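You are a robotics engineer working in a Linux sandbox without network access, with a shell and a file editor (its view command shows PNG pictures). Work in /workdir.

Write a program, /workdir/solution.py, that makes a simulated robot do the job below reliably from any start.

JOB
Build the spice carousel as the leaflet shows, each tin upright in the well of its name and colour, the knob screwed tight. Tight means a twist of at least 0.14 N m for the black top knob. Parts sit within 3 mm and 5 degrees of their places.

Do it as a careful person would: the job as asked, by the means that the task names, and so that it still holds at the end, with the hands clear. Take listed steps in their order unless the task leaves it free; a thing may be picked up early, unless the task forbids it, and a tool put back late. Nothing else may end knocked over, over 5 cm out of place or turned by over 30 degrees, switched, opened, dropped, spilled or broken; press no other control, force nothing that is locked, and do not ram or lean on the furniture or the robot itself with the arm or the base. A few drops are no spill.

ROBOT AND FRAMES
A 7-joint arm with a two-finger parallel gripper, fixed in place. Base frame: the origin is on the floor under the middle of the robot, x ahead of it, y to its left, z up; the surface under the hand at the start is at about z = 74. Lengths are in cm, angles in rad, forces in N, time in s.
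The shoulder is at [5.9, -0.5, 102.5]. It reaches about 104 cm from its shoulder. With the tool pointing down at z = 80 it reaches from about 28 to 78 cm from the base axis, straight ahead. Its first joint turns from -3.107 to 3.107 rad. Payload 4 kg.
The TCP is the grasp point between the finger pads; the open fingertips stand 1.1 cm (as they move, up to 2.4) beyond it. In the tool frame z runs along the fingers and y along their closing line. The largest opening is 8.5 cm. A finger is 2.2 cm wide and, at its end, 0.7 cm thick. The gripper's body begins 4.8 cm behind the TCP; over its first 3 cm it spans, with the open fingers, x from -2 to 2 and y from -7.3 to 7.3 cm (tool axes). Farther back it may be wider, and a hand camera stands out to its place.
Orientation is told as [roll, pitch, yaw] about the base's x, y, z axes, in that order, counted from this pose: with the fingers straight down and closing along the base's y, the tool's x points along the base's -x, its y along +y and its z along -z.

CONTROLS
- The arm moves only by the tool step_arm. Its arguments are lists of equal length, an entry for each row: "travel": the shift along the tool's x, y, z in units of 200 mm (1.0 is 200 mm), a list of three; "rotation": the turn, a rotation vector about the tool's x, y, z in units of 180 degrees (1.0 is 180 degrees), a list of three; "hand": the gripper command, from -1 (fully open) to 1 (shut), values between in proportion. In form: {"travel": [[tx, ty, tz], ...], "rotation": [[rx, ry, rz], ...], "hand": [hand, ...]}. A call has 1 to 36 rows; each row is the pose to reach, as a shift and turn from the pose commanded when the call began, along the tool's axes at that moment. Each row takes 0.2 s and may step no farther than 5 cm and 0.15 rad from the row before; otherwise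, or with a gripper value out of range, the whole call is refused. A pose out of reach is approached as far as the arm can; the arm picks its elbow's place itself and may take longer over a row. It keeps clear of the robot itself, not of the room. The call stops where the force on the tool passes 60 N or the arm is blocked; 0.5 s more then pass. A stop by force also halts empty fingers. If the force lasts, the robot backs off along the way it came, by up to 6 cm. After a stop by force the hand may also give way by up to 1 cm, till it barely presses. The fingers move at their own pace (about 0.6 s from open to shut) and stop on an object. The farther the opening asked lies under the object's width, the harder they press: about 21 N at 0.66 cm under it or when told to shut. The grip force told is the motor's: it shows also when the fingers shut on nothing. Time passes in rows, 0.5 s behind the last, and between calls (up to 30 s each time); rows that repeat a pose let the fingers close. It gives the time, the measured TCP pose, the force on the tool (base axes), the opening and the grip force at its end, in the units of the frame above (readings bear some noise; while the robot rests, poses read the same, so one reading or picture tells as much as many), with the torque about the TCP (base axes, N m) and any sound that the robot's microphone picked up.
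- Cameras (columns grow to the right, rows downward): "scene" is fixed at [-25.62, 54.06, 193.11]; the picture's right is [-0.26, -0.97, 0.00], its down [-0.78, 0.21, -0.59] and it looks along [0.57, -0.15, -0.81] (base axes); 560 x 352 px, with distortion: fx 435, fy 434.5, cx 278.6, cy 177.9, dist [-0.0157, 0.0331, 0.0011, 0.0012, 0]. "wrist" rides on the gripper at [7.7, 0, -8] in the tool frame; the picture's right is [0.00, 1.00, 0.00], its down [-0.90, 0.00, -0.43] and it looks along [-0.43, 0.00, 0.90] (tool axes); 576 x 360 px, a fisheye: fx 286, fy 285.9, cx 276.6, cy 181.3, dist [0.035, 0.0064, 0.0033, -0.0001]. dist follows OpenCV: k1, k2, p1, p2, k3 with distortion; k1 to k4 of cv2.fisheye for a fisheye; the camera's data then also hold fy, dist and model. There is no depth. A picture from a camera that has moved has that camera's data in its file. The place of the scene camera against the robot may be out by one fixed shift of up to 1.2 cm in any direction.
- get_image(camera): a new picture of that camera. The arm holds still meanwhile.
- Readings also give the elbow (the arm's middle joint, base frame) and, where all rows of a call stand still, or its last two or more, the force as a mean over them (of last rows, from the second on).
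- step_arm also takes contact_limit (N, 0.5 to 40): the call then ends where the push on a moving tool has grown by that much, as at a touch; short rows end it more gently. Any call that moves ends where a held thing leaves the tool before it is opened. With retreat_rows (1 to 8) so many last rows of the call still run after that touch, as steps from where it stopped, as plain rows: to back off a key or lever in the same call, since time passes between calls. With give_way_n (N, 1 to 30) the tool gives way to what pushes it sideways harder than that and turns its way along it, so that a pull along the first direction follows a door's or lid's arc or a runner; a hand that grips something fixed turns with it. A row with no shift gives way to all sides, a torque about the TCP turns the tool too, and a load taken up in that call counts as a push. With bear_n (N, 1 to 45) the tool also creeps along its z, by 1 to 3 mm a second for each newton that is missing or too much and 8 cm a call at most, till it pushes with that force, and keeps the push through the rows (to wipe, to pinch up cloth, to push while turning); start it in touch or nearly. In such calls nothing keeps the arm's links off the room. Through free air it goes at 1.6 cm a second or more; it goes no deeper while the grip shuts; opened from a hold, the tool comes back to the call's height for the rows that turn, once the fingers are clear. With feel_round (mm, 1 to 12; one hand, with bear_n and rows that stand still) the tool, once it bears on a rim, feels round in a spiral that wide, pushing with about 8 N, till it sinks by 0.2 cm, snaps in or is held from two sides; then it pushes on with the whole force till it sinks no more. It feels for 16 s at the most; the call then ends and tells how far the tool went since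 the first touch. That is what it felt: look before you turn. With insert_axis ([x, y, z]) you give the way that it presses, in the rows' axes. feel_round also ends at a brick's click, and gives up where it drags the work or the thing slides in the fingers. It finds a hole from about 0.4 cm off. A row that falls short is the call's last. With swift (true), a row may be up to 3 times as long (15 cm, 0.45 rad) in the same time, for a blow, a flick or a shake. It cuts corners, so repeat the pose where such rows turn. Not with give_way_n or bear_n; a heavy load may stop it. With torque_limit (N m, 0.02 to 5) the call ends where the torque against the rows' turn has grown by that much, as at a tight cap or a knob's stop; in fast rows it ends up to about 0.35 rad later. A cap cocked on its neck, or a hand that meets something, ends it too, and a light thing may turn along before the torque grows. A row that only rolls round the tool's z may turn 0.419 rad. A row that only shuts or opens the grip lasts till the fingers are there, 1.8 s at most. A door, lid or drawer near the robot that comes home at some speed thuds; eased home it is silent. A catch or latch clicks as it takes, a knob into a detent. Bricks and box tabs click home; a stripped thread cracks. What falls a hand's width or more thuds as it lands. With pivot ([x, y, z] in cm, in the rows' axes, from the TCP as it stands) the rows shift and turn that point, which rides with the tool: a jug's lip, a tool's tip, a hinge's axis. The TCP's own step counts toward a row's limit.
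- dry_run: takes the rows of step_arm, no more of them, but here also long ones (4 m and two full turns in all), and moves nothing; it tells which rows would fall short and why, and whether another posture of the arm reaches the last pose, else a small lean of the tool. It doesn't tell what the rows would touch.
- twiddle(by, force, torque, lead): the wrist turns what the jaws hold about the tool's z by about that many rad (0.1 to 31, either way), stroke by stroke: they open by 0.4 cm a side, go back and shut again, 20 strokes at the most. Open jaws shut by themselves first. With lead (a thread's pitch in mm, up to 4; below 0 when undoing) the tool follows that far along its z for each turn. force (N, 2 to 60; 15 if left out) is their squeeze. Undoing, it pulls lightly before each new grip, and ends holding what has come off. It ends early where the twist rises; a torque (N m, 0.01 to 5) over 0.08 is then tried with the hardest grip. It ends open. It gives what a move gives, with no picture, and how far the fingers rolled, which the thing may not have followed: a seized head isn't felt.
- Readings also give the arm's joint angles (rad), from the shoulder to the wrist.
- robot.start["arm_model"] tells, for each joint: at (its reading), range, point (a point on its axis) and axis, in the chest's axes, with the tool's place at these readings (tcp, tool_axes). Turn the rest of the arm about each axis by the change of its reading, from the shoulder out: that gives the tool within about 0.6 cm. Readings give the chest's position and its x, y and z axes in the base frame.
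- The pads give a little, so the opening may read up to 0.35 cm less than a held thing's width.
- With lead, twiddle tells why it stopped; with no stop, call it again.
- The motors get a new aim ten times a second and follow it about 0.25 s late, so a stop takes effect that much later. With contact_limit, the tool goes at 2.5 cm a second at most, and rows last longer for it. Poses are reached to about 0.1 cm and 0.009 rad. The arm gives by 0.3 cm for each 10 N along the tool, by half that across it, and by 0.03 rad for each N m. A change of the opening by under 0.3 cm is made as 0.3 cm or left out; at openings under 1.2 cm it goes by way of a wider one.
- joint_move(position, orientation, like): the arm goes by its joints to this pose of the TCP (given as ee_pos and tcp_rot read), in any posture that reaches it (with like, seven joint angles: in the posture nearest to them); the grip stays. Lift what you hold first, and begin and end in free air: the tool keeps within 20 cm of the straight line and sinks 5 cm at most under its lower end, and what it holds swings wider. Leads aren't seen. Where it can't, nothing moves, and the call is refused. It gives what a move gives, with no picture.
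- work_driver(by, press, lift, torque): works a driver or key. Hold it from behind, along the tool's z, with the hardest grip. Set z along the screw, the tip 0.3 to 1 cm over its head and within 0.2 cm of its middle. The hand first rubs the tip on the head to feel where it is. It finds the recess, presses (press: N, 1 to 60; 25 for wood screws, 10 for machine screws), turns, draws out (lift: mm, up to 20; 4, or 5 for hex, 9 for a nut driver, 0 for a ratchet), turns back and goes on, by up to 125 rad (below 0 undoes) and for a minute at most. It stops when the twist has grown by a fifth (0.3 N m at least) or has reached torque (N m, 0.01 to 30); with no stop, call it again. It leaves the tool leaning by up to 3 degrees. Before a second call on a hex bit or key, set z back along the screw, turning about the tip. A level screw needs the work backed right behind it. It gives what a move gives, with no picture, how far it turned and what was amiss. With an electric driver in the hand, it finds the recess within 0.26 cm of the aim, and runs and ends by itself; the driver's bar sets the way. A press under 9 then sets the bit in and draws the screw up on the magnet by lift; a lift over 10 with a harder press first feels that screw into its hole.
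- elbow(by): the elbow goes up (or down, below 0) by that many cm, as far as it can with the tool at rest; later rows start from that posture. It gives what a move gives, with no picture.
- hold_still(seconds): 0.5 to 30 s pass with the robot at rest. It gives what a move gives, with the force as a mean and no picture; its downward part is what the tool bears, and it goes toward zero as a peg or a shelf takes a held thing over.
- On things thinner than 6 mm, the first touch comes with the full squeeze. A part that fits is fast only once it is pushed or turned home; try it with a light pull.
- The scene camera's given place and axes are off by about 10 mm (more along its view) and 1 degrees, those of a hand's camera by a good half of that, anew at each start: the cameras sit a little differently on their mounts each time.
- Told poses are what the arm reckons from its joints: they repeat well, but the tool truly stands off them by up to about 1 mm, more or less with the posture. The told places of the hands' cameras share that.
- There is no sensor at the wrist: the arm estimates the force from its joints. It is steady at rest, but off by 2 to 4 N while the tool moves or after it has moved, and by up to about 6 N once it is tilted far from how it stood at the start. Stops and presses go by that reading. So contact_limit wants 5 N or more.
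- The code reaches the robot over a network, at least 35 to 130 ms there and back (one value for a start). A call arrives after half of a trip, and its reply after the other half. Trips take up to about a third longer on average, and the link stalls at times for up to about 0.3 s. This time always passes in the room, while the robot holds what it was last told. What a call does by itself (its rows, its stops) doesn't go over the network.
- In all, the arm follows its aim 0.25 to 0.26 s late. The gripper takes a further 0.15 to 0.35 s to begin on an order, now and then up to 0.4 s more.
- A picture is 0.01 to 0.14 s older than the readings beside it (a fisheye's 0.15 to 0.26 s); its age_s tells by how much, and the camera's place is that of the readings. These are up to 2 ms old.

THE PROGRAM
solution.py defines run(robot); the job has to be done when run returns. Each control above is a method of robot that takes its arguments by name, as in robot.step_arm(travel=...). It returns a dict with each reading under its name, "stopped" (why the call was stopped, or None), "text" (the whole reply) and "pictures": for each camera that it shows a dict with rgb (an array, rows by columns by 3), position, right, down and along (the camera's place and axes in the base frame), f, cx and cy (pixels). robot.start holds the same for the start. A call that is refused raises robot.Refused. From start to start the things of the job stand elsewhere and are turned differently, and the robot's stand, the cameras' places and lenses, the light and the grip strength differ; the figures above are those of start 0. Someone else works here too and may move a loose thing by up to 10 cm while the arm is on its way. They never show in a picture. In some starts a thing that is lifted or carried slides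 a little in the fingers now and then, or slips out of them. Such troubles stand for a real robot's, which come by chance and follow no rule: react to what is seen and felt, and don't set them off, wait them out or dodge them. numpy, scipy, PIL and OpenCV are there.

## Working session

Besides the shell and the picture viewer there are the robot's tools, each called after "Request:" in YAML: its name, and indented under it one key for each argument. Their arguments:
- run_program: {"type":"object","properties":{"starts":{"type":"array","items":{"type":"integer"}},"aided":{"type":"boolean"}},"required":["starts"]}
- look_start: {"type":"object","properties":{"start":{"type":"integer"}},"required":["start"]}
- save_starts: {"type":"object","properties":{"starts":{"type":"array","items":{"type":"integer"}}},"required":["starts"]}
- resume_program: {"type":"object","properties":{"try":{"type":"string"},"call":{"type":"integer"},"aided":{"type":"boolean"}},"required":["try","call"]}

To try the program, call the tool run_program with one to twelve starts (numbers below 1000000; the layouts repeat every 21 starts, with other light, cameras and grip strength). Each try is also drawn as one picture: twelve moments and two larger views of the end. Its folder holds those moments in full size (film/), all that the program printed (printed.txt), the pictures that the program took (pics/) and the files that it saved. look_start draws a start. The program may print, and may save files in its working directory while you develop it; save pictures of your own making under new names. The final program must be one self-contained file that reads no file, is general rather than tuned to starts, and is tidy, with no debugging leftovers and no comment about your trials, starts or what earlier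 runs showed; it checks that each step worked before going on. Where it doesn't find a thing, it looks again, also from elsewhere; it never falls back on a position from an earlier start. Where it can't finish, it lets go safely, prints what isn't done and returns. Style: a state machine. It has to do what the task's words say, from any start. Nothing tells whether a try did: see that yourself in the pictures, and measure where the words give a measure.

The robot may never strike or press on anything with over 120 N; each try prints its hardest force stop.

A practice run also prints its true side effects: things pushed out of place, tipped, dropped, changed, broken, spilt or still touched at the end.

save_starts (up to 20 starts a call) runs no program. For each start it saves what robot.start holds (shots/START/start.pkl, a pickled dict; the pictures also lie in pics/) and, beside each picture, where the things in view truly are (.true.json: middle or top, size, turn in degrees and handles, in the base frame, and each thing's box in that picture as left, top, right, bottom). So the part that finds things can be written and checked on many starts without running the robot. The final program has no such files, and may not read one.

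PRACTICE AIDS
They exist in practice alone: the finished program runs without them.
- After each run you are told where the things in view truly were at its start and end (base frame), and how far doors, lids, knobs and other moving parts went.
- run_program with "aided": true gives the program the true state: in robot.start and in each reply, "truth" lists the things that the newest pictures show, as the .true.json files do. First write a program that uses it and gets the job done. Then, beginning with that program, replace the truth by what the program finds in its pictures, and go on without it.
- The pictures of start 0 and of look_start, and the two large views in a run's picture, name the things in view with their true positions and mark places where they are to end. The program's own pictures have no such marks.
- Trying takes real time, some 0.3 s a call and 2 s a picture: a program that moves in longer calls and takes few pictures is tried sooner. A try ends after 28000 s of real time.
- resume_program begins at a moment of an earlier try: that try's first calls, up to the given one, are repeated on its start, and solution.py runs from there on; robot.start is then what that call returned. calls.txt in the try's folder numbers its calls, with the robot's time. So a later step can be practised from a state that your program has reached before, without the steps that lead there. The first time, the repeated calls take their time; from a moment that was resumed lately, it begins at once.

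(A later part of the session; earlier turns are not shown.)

```bash
cd /workdir && wc -l src/*.py && cat src/g_job.py
```

```text
  133 src/a_base.py
  146 src/b_arm.py
  274 src/c_pic.py
  247 src/d_find.py
  348 src/e_bench.py
  277 src/f_plan.py
  425 src/g_job.py
 1850 total

# ---------------------------------------------------------------- the job

# Where the survey looks: along and across the bench, from the foot.
SURVEY = ((20, 5), (42, 10), (42, -15), (20, -17), (0, -17), (-20, -17), (-42, -15), (-42, 10),
          (-20, 5))
SURVEY_HEIGHT = 40.0
MOUNTS = np.outer((0, 2, -2), np.eye(6)[2])     # guesses: the camera's place is least sure along its view
PATIENCE = 7            # setbacks with one part before the job is given up


class Job:
    """The state machine. Each state is a method that returns the next state.

    find_foot -> calibrate -> survey -> choose -> reach -> grasp -> carry
    -> set_down | (peek) -> aim -> thread | seat_tin | screw_knob -> tighten
    -> confirm -> (inspect) -> choose ... -> withdraw
    A state that raises Trouble leads to recover, and from there to carry or to survey.
    """

    def __init__(self, robot):
        self.robot = robot
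        self.arm = Arm(robot)
        self.bench = Bench()
        self.pilot = Pilot(self.arm, self.bench)
        self.mount = np.zeros(6)
        self.views = []             # pictures that the next survey uses as well
        self.errand = None
        self.gripping = False
        self.doubts = []            # places where there was trouble, until they are looked over
        self.screwed = 0.0          # how far the knob has gone down its thread
        self.setbacks = Counter()

    # ---- looking

    def look(self, between_fingers=False):
        """A picture from where the hand is. The fingers are left out, except round a small part."""
        self.arm.follow([self.arm.aim])
        picture = Picture(self.robot.get_image(camera="wrist")["pictures"]["wrist"], self.mount)
        if not between_fingers:
            picture.hide_fingers(self.arm.opening)
        return picture

    def look_down(self, target, height=SURVEY_HEIGHT, turn=0.0):
        """A picture from above a place; after each setback it is taken from somewhere else."""
        count = sum(self.setbacks.values())
        q = self.pilot.viewpoint(target + 4 * min(count, 1) * heading(2.4 * count), height, turn)
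        if self.bench.plan:
            self.pilot.travel(q)
        elif self.arm.swing(q):
            raise Trouble("stopped on the way to a view")
        return self.look()

    def look_at_carousel(self):
        return [self.look_down(self.bench.foot + 6 * heading(turn), SURVEY_HEIGHT + 6)
                for turn in (0, 2.1, 4.2)]

    def sight(self, part, slack, least=0.4):
        """Corrects a part's pose by a look from where the hand is, and gives the picture."""
        picture = self.look(between_fingers=part.kind != "turntable")
        spins = (-0.15, 0.15, -0.3, 0.3) if part.kind == "turntable" else ()
        fit = best_fit([picture], lambda shift: part.moved(shift).outline(),
                       starts_round(np.zeros(3), slack) + [spin * UP for spin in spins])
        print("  sight", part.name, fit.pose.round(2), fit.agreeing, fit.due)  # DEV
        if fit.share < least:
            self.bench.refuted.append(copy(part))
            raise Trouble(f"the {part.name} is not where it should be")
        part.put(part.moved(fit.pose))
        return picture

    # ---- the part in the hand

    def holding(self):
        return self.gripping and self.arm.opening > self.errand.part.shape.radius

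    def held(self):
        """The part in the hand, where it is now."""
        if not self.holding():
            raise Trouble(f"the {self.errand.part.name} has slipped out")
        return self.errand.hold.held(self.errand.part, self.arm.position, self.arm.axes)

    def gap(self):
        """How high the part in the hand is over its target."""
        return self.held().place[2] - self.errand.target.place[2]

    def lower(self, gap, step, limit):
        """Lowers the part to a height over its target; tells whether it met something."""
        return self.arm.rise(gap - self.gap(), step, contact_limit=limit)

    def check_hold(self, picture):
        """Measures how the part sits in the fingers, and allows for it if it has slid or spun."""
        held, hold, axes = self.held(), self.errand.hold, self.arm.axes

        def shifted(aside, rise, spin):
            return replace(held, place=held.place + aside * axes[:, 1] + rise * UP,
                           axes=held.axes @ about_z(spin))

        spins = (0, -0.15, 0.15, -0.3, 0.3, -0.45, 0.45) if held.kind == "turntable" else (0,)
        fit = best_fit([picture], lambda shift: shifted(*shift).outline(),
                       product((0,), (0, -0.4, -0.8, -1.2, -1.6), spins), spans=(0.25, 0.12))
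        print("  hold", held.name, fit.pose.round(2), fit.agreeing, fit.due)  # DEV
        if fit.share < 0.36:
            return False
        aside, rise, spin = fit.pose
        seen = shifted(np.clip(aside, -0.15, 0.15), rise if rise < -0.35 else 0, spin)
        hold.base, hold.axes = (seen.place - self.arm.position) @ axes, axes.T @ seen.axes
        self.errand.target.axes = self.errand.leave.axes @ hold.axes
        return True

    def check_carousel(self, picture, part):
        """Corrects the carousel's pose by a picture; False if the hand and the part hide too much."""
        bench = self.bench
        table, _ = bench.top_tier()
        picture.hide_fingers(self.arm.opening)
        picture = picture.without(part.bodies(0.15))
        fit = bench.fit_carousel([picture])
        print("  carousel", (fit.pose - bench.carousel_pose()).round(2), fit.agreeing, fit.due)  # DEV
        if fit.due < (40 if table else 20):
            return False
        if fit.share < (0.25 if table else 0.6):
            raise Trouble("the carousel is not where it was")
        bench.move_carousel(fit.pose)
        if part.kind == "tin":
            gaps = well_gaps([picture], fit.pose, table.name, table.place[2])
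            print("  wells", gaps.round(2))  # DEV
            if gaps[0] > gaps.min() + 0.1:
                raise Trouble("the turntable has spun")
        return True

    def let_go(self):
        """Leaves the part at its target and takes the hand straight up."""
        errand = self.errand
        errand.part.put(errand.target)
        if errand.target.fitted:
            errand.part.place = at_height(self.held().place, errand.target.place[2])
        self.gripping = False
        self.arm.set_opening(2 * errand.part.shape.radius + SLACK)
        self.arm.rise(max(errand.leave.rise, 5))

    # ---- states that find things

    def find_foot(self):
        arm = self.arm
        arm.glide(at_height(arm.position, max(arm.position[2], TABLE + 36)))
        ahead = arm.azimuth(self.robot.start["ee_pos"])
        for aside in (0, -0.5, 0.5, -1.0, 1.0, -1.6, 1.6):
            target = at_height(arm.shoulder + 46 * heading(ahead + aside), TABLE)
            picture, feet = self.look_down(target, 54), []
            for mount in MOUNTS:
                picture.remount(mount)
                feet += find_feet(picture, target, 50)
            if feet:
                self.bench.foot = at_height(max(feet, key=lambda foot: foot[1])[0], TABLE)
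                return self.calibrate
        raise Trouble("the foot is not in sight")

    def calibrate(self):
        """Finds out how the camera truly sits on the hand, and where the large things are."""
        bench = self.bench
        pictures = [self.look_down(bench.foot, turn=turn) for turn in (2.1, -2.1, 0.0)]
        fit = max((calibrate(pictures, bench.foot[:2], mount) for mount in MOUNTS),
                  key=lambda trial: trial.share)
        print("calibrated", round(fit.share, 2), fit.pose[:6].round(3), fit.pose[6:12].round(2))  # DEV
        if fit.share < 0.7:
            raise Trouble("the foot and the turntables do not show alike in all views")
        self.mount, bench.foot = fit.pose[:6], at_height(fit.pose[6:], TABLE)
        for picture in pictures:
            picture.remount(self.mount)
            picture.hide_fingers(self.arm.opening)
        poses = fit.pose[12:].reshape(2, 3)
        matches = {(name, k): match_wells(pictures, poses[k], name) for name in WELLS for k in (0, 1)}
        pale = min((0, 1), key=lambda k: matches["pale", k][0] + matches["dark", 1 - k][0])
        for name, k in (("pale", pale), ("dark", 1 - pale)):
            table = bench.parts[name]
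            table.place, table.axes = at_height(poses[k], TABLE), about_z(matches[name, k][1])
        print("  matches", np.round([m[0] for m in matches.values()], 2))  # DEV
        bench.locate_leaflet(pictures, bearing(poses[1 - pale] - poses[pale]))
        self.views = pictures
        return self.survey

    def survey(self):
        """Looks the whole bench over; after trouble also the carousel and the places in doubt."""
        bench, pictures = self.bench, list(self.views)
        pictures += [self.look_down(place) for place in self.doubts]
        along = bench.leaflet[2]
        pictures += [self.look_down(bench.foot + about_z(along) @ [u, v, 0]) for u, v in SURVEY]
        bench.locate_leaflet(pictures, along)
        if self.doubts:
            pictures += self.look_at_carousel()
            for table in (bench.parts[name] for name in WELLS if not bench.parts[name].fitted):
                bench.locate_turntable(pictures, table)
            bench.locate_carousel(pictures)
        bench.locate(pictures, self.doubts)
        self.views, self.doubts = [], []
        missing = [part.name for part in bench.parts.values() if part.place is None]
        print("  survey", missing, [(p.name, p.place, p.axes[:, 2]) for p in bench.known() if not p.upright or p in bench.pending()])  # DEV
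        if missing and self.setbacks["bench"] < 2:
            raise Trouble(f"not found: {', '.join(missing)}")
        if not bench.plan:
            bench.map_out(pictures)
        return self.choose

    def inspect(self):
        """Checks from above that the wells of the top tier are all filled."""
        self.errand = None
        self.bench.locate_carousel(self.look_at_carousel())
        if any(part.kind == "tin" for part in self.bench.pending()):
            raise Trouble("a well is empty")
        return self.choose

    # ---- states that move parts

    def choose(self):
        """Plans the next errand of the leaflet's first unfinished step."""
        self.errand, parts = None, self.bench.pending()
        if not parts:
            return self.withdraw
        if self.doubts:
            return self.survey
        self.errand = self.pilot.errand([part for part in parts if part.place is not None])
        if self.errand is None:
            raise Trouble(f"the {parts[0].name} is out of sight or out of reach")
        return self.reach

    def reach(self):
        """Brings the open fingers to just above the height of the tins, over the part."""
        part, hold = self.errand.part, self.errand.hold
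        self.arm.set_opening(2 * part.shape.radius + PLAY)
        self.pilot.travel(self.errand.take.above, hold.hand_on(part, HOVER))
        self.arm.glide(*hold.hand_on(part, 6.7 - part.shape.tips * part.upright), step=1.5)
        self.sight(part, 0.4)
        return self.grasp

    def grasp(self):
        arm, part, hold = self.arm, self.errand.part, self.errand.hold
        position, axes = hold.hand_on(part)
        arm.glide(at_height(position, arm.aim[0][2]), axes)
        if arm.glide(position, axes, step=1.0, contact_limit=7):
            raise Trouble("the hand met something on the way down")
        self.sight(part, 0.2)
        position, axes = hold.hand_on(part)
        if apart(position, arm.position) > 0.15:
            arm.glide(position, axes)
        hold.base = (part.place - arm.position) @ arm.axes * [1, 0, 1]
        arm.set_opening(0)
        if abs(arm.opening - 2 * part.shape.radius + 0.05) > 0.35:
            raise Trouble("the grip missed")
        self.gripping = True
        if part.kind == "knob" and apart(part.place, self.bench.foot) < 1:
            return self.screw_knob
        if arm.rise(HOVER):
            raise Trouble(f"stopped in lifting: {arm.reading['stopped']}")
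        return self.carry

    def carry(self):
        """Brings the part to just over its target, and has a look at both."""
        errand = self.errand
        part, target, hold, leave = errand.part, errand.target, errand.hold, errand.leave
        self.pilot.travel(leave.above, hold.hand_on(target, leave.rise), (part, hold))
        picture = self.look(between_fingers=part.kind != "turntable")
        square = self.check_hold(picture)
        if not target.fitted:
            return self.set_down
        if not square and self.setbacks[part.name] < 2:
            raise Trouble(f"the {part.name} sits askew in the fingers")
        in_sight = self.check_carousel(picture, self.held())
        return self.aim if in_sight or part.kind == "turntable" else self.peek

    def peek(self):
        """Draws back to see the carousel, which the part in the hand hides from right above."""
        arm, errand = self.arm, self.errand
        (position, axes), load = arm.aim, (errand.part, errand.hold)
        for back, turn in product((9, 6), (0, 0.7, -0.7)):
            aside = position - back * heading(bearing(axes[:, 0]) + turn)
            q = arm.posture(aside, axes, np.sign(errand.leave.above[5]))
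            if q is not None and self.pilot.route(errand.leave.above, q, arm.opening, load):
                self.pilot.travel(q, (aside, axes), load)
                picture, held = self.look(), self.held()
                self.pilot.travel(errand.leave.above, (position, axes), load)
                if self.check_carousel(picture, held):
                    break
        return self.aim

    def aim(self):
        errand = self.errand
        errand.target.place = self.bench.goal(errand.part).place
        self.arm.glide(*errand.hold.hand_on(errand.target, errand.leave.rise - 0.5))
        return {"tin": self.seat_tin, "knob": self.screw_knob}.get(errand.part.kind, self.thread)

    def set_down(self):
        self.lower(-0.6, 1.0, 6)
        print("  set", round(self.gap(), 2))  # DEV
        if self.gap() > 1.5:
            self.doubts = [self.arm.position]
        self.let_go()
        return self.choose

    def thread(self):
        """Lowers a bored part over the post and down to its seat."""
        if self.lower(POST_TOP - 1.8 - self.errand.target.place[2], 0.3, 6) and self.holding():
            self.arm.feel_for_hole()
            if self.held().place[2] > POST_TOP - 0.4:
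                raise Trouble("the bore did not find the post")
        if self.gap() > 0.3:
            self.lower(-1.2, 0.6, 9)
        print("  seated", round(self.gap(), 2))  # DEV
        if not -0.85 < self.gap() < 1.2:
            raise Trouble(f"the {self.errand.part.name} did not come to rest on its seat")
        self.let_go()
        return self.confirm

    def seat_tin(self):
        if not self.lower(2.0, 1.0, 7):
            self.lower(-0.7, 0.3, 6)
        print("  seated", round(self.gap(), 2))  # DEV
        if 0.45 < self.gap() < 1.8:
            self.arm.feel_for_hole()
            print("  felt", round(self.gap(), 2))  # DEV
        if self.gap() > 0.65:
            raise Trouble("the tin did not go into its well")
        self.let_go()
        return self.confirm

    def screw_knob(self):
        """Starts the knob on its thread, tries it with a pull, and only then screws it tight."""
        arm = self.arm
        self.lower(0.0, 0.3, 6)
        arm.feel_for_hole()
        arm.roll(1.5, torque_limit=2 * TIGHT)
        gap = self.gap()
        arm.rise(2.0, 0.15, contact_limit=8)
        print("  caught", round(gap, 2), round(self.gap(), 2))  # DEV
        if self.gap() > gap + 0.5 or gap > THREAD_LENGTH + 0.8:
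            arm.roll(-1.5)
            raise Trouble("the knob did not catch the thread")
        arm.rise(-0.15)
        self.errand.part.place = at_height(self.held().place, SEATS["knob"])
        self.gripping = False
        return self.tighten

    def tighten(self):
        """Turns the knob until the twist stands at once, on a fresh grip, at the torque asked for."""
        arm = self.arm
        for _ in range(8):
            arm.note(self.robot.twiddle(by=25, force=20, torque=TIGHT, lead=10 * THREAD_PITCH))
            self.screwed += arm.reading["fingers rolled"] / (2 * np.pi) * THREAD_PITCH
            if "torque" in (arm.reading["stopped"] or "") and arm.reading["fingers rolled"] < 0.5:
                break
        else:
            raise Trouble("the knob does not come tight")
        print("  knob left", round(THREAD_LENGTH - self.screwed, 2))  # DEV
        if self.screwed < THREAD_LENGTH - 0.25:
            raise Trouble("the knob has jammed short of its seat")
        arm.set_opening(2 * SHAPES["knob"].radius + PLAY)
        arm.rise(5)
        return self.confirm

    def confirm(self):
        """Checks that the part has stayed in its place, now that the hand has left it."""
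        bench, part = self.bench, self.errand.part
        left = part.place
        picture = self.sight(part, 0.3, least=0.3)
        if part.kind != "turntable" and not self.check_carousel(picture, part):
            raise Trouble("the carousel is hidden")
        print("  off", (part.place - left).round(2), (part.place - bench.goal(part).place).round(2))  # DEV
        if apart(part.place, left if part.kind == "turntable" else bench.goal(part).place) > 0.6:
            raise Trouble(f"the {part.name} has not stayed in its place")
        part.fitted = True
        pose = bench.carousel_pose()
        if part.kind != "tin":
            pose[:2] = (left + part.place)[:2] / 2
        bench.move_carousel(pose)
        self.setbacks["bench"] = 0
        tier_done = part.kind == "tin" and bench.pending()[0].kind != "tin"
        return self.inspect if tier_done or part.kind == "knob" else self.choose

    # ---- states that deal with trouble

    def recover(self):
        """Gets the hand clear. A part that is still held is tried once more, then put back."""
        arm, errand = self.arm, self.errand
        arm.follow([arm.aim] * 3)       # fingers that have lost their part shut meanwhile
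        self.pilot.mishaps.append(arm.aim)
        if self.holding():
            near = apart(self.held().place, errand.target.place) < 3
            arm.rise(max(errand.leave.rise - self.gap(), 0) if near else 3)
            if self.setbacks[errand.part.name] % 2 == 0:
                errand.target, errand.leave = copy(errand.part), errand.take
                self.doubts = [errand.part.place]
            return self.carry
        if errand:
            arm.set_opening(max(arm.opening, 2 * errand.part.shape.radius) + SLACK)
        self.doubts = [errand.part.place if errand else arm.position]
        self.errand, self.gripping = None, False
        near_post = self.bench.foot is not None and apart(arm.position, self.bench.foot) < 15
        arm.rise(max((POST_TOP + 8 if near_post else TABLE + 14) - arm.position[2], 0))
        return self.find_foot if self.bench.leaflet is None else self.survey

    def withdraw(self):
        """Sets down what is still held, takes the hand clear and tells what is not done."""
        arm = self.arm
        if self.holding():
            arm.rise(TABLE - self.held().lowest - 0.5, 1.0, contact_limit=6)
            arm.set_opening(arm.opening + SLACK)
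        arm.rise(max(POST_TOP + 10 - arm.position[2], 0))
        undone = [name for step in STEPS for name in step if not self.bench.parts[name].fitted]
        print(f"Not done: {', '.join(undone)} not fitted." if undone else "Done: the carousel is built.")

    def run(self, state):
        while state:
            try:
                state = state()
            except Exception as trouble:    # a refused call or a fit that fails is a setback, too
                print(f"Trouble in {state.__name__}: {trouble}.")
                if not isinstance(trouble, Trouble): print("CRASH", _tb.format_exc()[-900:])  # DEV
                subject = self.errand.part.name if self.errand else "bench"
                self.setbacks[subject] += 1
                if state == self.withdraw:
                    return
                state = self.recover if self.setbacks[subject] < PATIENCE else self.withdraw


def run(robot):
    job = Job(robot)
    job.run(job.find_foot)
```

```bash
cd /workdir && cat src/a_base.py src/b_arm.py
```

```text
"""Builds the spice carousel in the leaflet's order. Lengths are in cm, angles in rad."""
from collections import Counter
from copy import copy
from dataclasses import dataclass, field, replace
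from itertools import product

import cv2
import numpy as np
from scipy import ndimage
from scipy.optimize import least_squares, linear_sum_assignment, minimize
from scipy.spatial.transform import Rotation

# ---------------------------------------------------------------- the kit

TABLE = 74.0
UP = np.array([0.0, 0.0, 1.0])
FOOT_RADIUS, FOOT_TOP = 7.9, TABLE + 2.5
POST_RADIUS, POST_TOP, BORE_RADIUS = 0.5, TABLE + 20.6, 0.56
PLATE_RADIUS, PLATE_HEIGHT = 8.69, 1.65
WELL_CIRCLE, WELL_RADIUS, WELL_FLOOR = 5.8, 2.03, 0.5
LEAFLET_SIZE = np.array([42.4, 15.0, 26.5])     # its width, and how far it leans back and rises
THREAD_PITCH, THREAD_LENGTH = 0.15, 0.9
TIGHT = 0.3     # N m: well over the 0.14 asked for, since the wrist only estimates the twist

# Which part of a circle shows as a clean edge from above.
NEAR_SIDE, FAR_SIDE, ALL_ROUND = 1, -1, 0


@dataclass(frozen=True)
class Shape:
    radius: float       # of the cylinder that the fingers take
    height: float
    tips: float         # height of the fingertips over the part's base in a grasp
    contact: float      # height of the middle of the contact
    face: tuple         # the radii between which its top shows its colour
    edges: tuple        # radius, height and side of each circular edge; the first outlines the top


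def tube(radius, height):
    return ((radius, height - 0.02, FAR_SIDE), (radius, 0.02, NEAR_SIDE),
            (BORE_RADIUS, height, ALL_ROUND))


SHAPES = {
    "tin": Shape(2.0, 5.5, 3.4, 4.8, (1.0, 1.6), ((1.97, 5.42, FAR_SIDE), (1.96, 0.08, NEAR_SIDE))),
    "ring": Shape(2.0, 1.0, 0.15, 0.7, (0.9, 1.6), tube(1.99, 1.0)),
    "sleeve": Shape(1.2, 5.7, 3.3, 4.7, (0.75, 1.05), tube(1.2, 5.7)),
    "knob": Shape(1.7, 3.2, 1.5, 2.5, (0.2, 1.1), ((1.68, 2.77, ALL_ROUND), (1.29, 3.2, ALL_ROUND))),
    "collar": Shape(1.2, 2.0, 0.4, 1.4, (0.7, 1.05), tube(1.2, 2.0)),
    "turntable": Shape(1.25, 3.6, 1.85, 2.9, (0.75, 1.05), ((PLATE_RADIUS, PLATE_HEIGHT, FAR_SIDE),)),
}

# The parts that can fall over, as heights and radii.
PROFILES = {
    "tin": ((0, 2.0), (5.5, 2.0)), "sleeve": ((0, 1.2), (5.7, 1.2)), "collar": ((0, 1.2), (2.0, 1.2)),
    "knob": ((0, 1.0), (1.3, 1.0), (1.7, 1.7), (2.77, 1.7), (3.2, 1.29)),
}

# The wells of each turntable, clockwise as seen from above.
WELLS = {
    "pale": ("caraway", "mace", "nutmeg", "fennel", "turmeric", "chilli"),
    "dark": ("mustard", "nigella", "garlic", "cardamom", "ginger", "sumac"),
}

TINS = WELLS["pale"] + WELLS["dark"]

# What goes on the post, from the foot up, and the leaflet's order of work.
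STACK = {"first ring": "ring", "pale": "turntable", "sleeve": "sleeve", "second ring": "ring",
         "dark": "turntable", "collar": "collar", "knob": "knob"}
KINDS = {**STACK, **dict.fromkeys(TINS, "tin")}
SEATS = dict(zip(STACK, np.cumsum([FOOT_TOP] + [SHAPES[k].height for k in STACK.values()])))
SEATS["knob"] = POST_TOP - THREAD_LENGTH
STEPS = (("first ring",), ("pale",), WELLS["pale"], ("sleeve",), ("second ring",),
         ("dark",), WELLS["dark"], ("collar",), ("knob",))

# The tint of each part's top against that of the bench round it.
TINTS = {
    "caraway": (-0.64, 0.85, -0.29), "mace": (0.35, -0.47, -0.16), "nutmeg": (0.08, 0.06, -0.36),
    "fennel": (-0.8, -0.19, -0.38), "turmeric": (-0.07, -0.86, 0.05), "chilli": (0.87, 0.25, -0.45),
    "mustard": (-0.23, 0.36, 0.07), "nigella": (-0.2, 0.34, -0.8), "garlic": (-0.21, 0.32, 0.48),
    "cardamom": (-1.05, 0.36, -0.23), "ginger": (0.18, 0.45, 0.29), "sumac": (0.13, 1.0, -0.21),
    "first ring": (-0.21, 0.32, 0.48), "second ring": (-0.21, 0.32, 0.48),
    "sleeve": (-0.2, 0.3, -0.12), "collar": (0.02, -0.5, -0.52), "knob": (-0.21, 0.35, -0.88),
    "foot": (-0.2, 0.31, 0.38),
}


class Trouble(Exception):
    """A step did not go as planned; the state machine decides what to try next."""


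def wrap(angle):
    return (angle + np.pi) % (2 * np.pi) - np.pi


def heading(angle):
    angle = np.asarray(angle, float)
    return np.stack([np.cos(angle), np.sin(angle), np.zeros_like(angle)], -1)


def bearing(vector):
    return np.arctan2(vector[1], vector[0])


def apart(a, b):
    return float(np.hypot(a[0] - b[0], a[1] - b[1]))


def at_height(point, z):
    return np.array([point[0], point[1], z], float)


def about_z(angle):
    c, s = np.cos(angle), np.sin(angle)
    return np.array([[c, -s, 0], [s, c, 0], [0, 0, 1.0]])


def about_y(angle):
    c, s = np.cos(angle), np.sin(angle)
    return np.array([[c, 0, s], [0, 1.0, 0], [-s, 0, c]])


def off_segment(points, start, end):
    span = end - start
    share = np.clip((points - start) @ span / (span @ span + 1e-9), 0, 1)
    return np.linalg.norm(points - start - share[:, None] * span, axis=1)


def turn_between(a, b):
    """Rotation vector, in the axes of a, that takes a to b."""
    return Rotation.from_matrix(a.T @ b).as_rotvec()


# ---------------------------------------------------------------- the arm

AT_REST = np.diag([-1.0, 1.0, -1.0])
FULL_OPENING = 8.5
PAD_HALF_WIDTH = 1.1
CAMERA_PLACE = np.array([7.7, 0.0, -8.0])
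CAMERA_TILT = np.radians(25.5)
LEFTMOST = 1.6      # the first joint turns no farther, because of the mast on the robot's stand


def hand_axes(yaw, lean):
    """Tool axes with level jaws. The camera's side faces yaw; with lean over 0 it is on top."""
    return about_z(yaw) @ about_y(-lean) @ np.diag([1.0, -1.0, -1.0])


def fingertip(opening):
    """How far the fingertips stand beyond the TCP; the fingers swing on parallel links."""
    return np.sqrt(5.7 ** 2 - (opening / 2 - 0.5) ** 2) - 3.2


class Arm:
    """Readings, kinematics and plain moves."""

    def __init__(self, robot):
        self.robot = robot
        self.command = -1.0
        self.note(robot.start)
        model = robot.start["arm_model"]
        joints = np.array(model["point"]) + robot.start["chest position"]
        tcp = np.array(model["tcp"]) + robot.start["chest position"]
        self.shoulder = at_height(joints[0], joints[1, 2])
        self.upper_arm = np.linalg.norm(joints[3] - joints[1])
        self.forearm = np.linalg.norm(joints[5] - joints[3])
        self.hand_length = np.linalg.norm(tcp - joints[5])
        self.limits = np.array(model["range"]) + [0.15, -0.15]
        self.limits[0, 1] = LEFTMOST

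    @property
    def position(self):
        return np.array(self.reading["ee_pos"], float)

    @property
    def axes(self):
        return Rotation.from_euler("xyz", self.reading["tcp_rot"]).as_matrix() @ AT_REST

    @property
    def opening(self):
        return self.reading["finger_gap"]

    @property
    def joints(self):
        return np.array(self.reading["joint angles"], float)

    def azimuth(self, point):
        return bearing(np.asarray(point)[:2] - self.shoulder[:2])

    def posture(self, position, axes, side=1):
        """Joint angles with the elbow upright and the wrist bent to a side; None near a limit."""
        a, b = self.upper_arm, self.forearm
        wrist = position - self.hand_length * axes[:, 2] - self.shoulder
        span = np.linalg.norm(wrist)
        bend = (span ** 2 - a * a - b * b) / (2 * a * b)
        if not -1 < bend < np.cos(0.3):
            return None
        q1, q4 = bearing(wrist), np.arccos(bend)
        q2 = np.arccos(wrist[2] / span) - np.arctan2(b * np.sin(q4), a + b * bend)
        rest = (about_z(q1) @ about_y(q2 + q4)).T @ axes @ np.diag([-1.0, -1.0, 1.0])
        q5, q6 = -bearing(rest[:2, 2]), np.arccos(np.clip(rest[2, 2], -1, 1))
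        q7 = -np.arctan2(rest[2, 1], -rest[2, 0])
        if side < 0:
            q5, q6, q7 = wrap(q5 + np.pi), -q6, wrap(q7 + np.pi)
        q = np.array([q1, q2, 0.0, q4, q5, q6, q7])
        within = np.all(q > self.limits[:, 0]) and np.all(q < self.limits[:, 1])
        return q if within and abs(q6) > 0.25 else None

    def pose_at(self, q):
        """TCP, tool axes and elbow at the given joint angles."""
        axes = about_z(q[0]) @ about_y(q[1])
        elbow = self.shoulder + self.upper_arm * axes[:, 2]
        axes = axes @ about_z(-q[2]) @ about_y(q[3])
        wrist = elbow + self.forearm * axes[:, 2]
        axes = axes @ about_z(-q[4]) @ about_y(q[5]) @ about_z(np.pi - q[6])
        return wrist + self.hand_length * axes[:, 2], axes, elbow

    def note(self, reading, aim=None):
        """Takes in a reply and tells why it stopped. Rows count from the pose last commanded."""
        self.reading = reading
        reached = (aim and np.linalg.norm(aim[0] - self.position) < 0.16
                   and np.linalg.norm(turn_between(aim[1], self.axes)) < 0.013)
        self.aim = aim if reached else (self.position, self.axes)
        return reading["stopped"]

    def follow(self, poses, **options):
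        """Runs through the poses as rows; tells whether the arm was stopped on the way."""
        origin, axes = self.aim
        return self.note(self.robot.step_arm(
            travel=[(axes.T @ (p - origin) / 20).tolist() for p, _ in poses],
            rotation=[(turn_between(axes, a) / np.pi).tolist() for _, a in poses],
            hand=[self.command] * len(poses), **options), poses[-1])

    def glide(self, position, axes=None, step=3.0, **options):
        """A straight move; tells whether the arm was stopped on the way."""
        origin, start = self.aim
        turn = np.zeros(3) if axes is None else turn_between(start, axes)
        rows = max(np.linalg.norm(position - origin) / step, np.linalg.norm(turn) / 0.12, 1)
        rows = min(int(np.ceil(rows)), 35)
        shares = list(np.arange(1, rows + 1) / rows) + [1.0]
        return self.follow([(origin + (position - origin) * share,
                             start @ Rotation.from_rotvec(turn * share).as_matrix())
                            for share in shares], **options)

    def rise(self, height, step=1.5, **options):
        return self.glide(self.aim[0] + height * UP, step=step, **options)

    def swing(self, q, pose=None, start=None):
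        """A move by the joints; tells whether it was stopped. The robot would choose its own way
        where this one bends far, so such a move goes in halves, as does one that is refused."""
        start = self.joints if start is None else start
        position, axes = pose or self.pose_at(q)[:2]
        angles = Rotation.from_matrix(axes @ AT_REST.T).as_euler("xyz")
        path = np.array([self.pose_at(via)[0] for via in np.linspace(start, q, 9)])
        sag = min(path[0, 2], path[-1, 2]) - path[:, 2].min()
        if off_segment(path, path[0], path[-1]).max() < 12 and sag < 3:
            try:
                return self.note(self.robot.joint_move(
                    position=position.tolist(), orientation=angles.tolist(), like=q.tolist()),
                    (position, axes))
            except self.robot.Refused:
                if np.abs(q - start).max() < 0.3:
                    return self.glide(position, axes, contact_limit=10)
        middle = (start + q) / 2
        return self.swing(middle, None, start) or self.swing(q, pose, middle)

    def set_opening(self, opening):
        self.command = float(np.clip(1 - 2 * opening / FULL_OPENING, -1, 1))
        self.follow([self.aim] * 2)

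    def feel_for_hole(self):
        """Bears down lightly and feels round until what the hand holds sinks in."""
        self.follow([self.aim] * 3, bear_n=8, feel_round=5, insert_axis=(-self.axes[2]).tolist())

    def roll(self, angle, **options):
        """Turns the hand about its own axis; over 0 is the way that tightens a screw."""
        position, axes = self.aim
        return self.glide(position, axes @ about_z(angle), **options)
```

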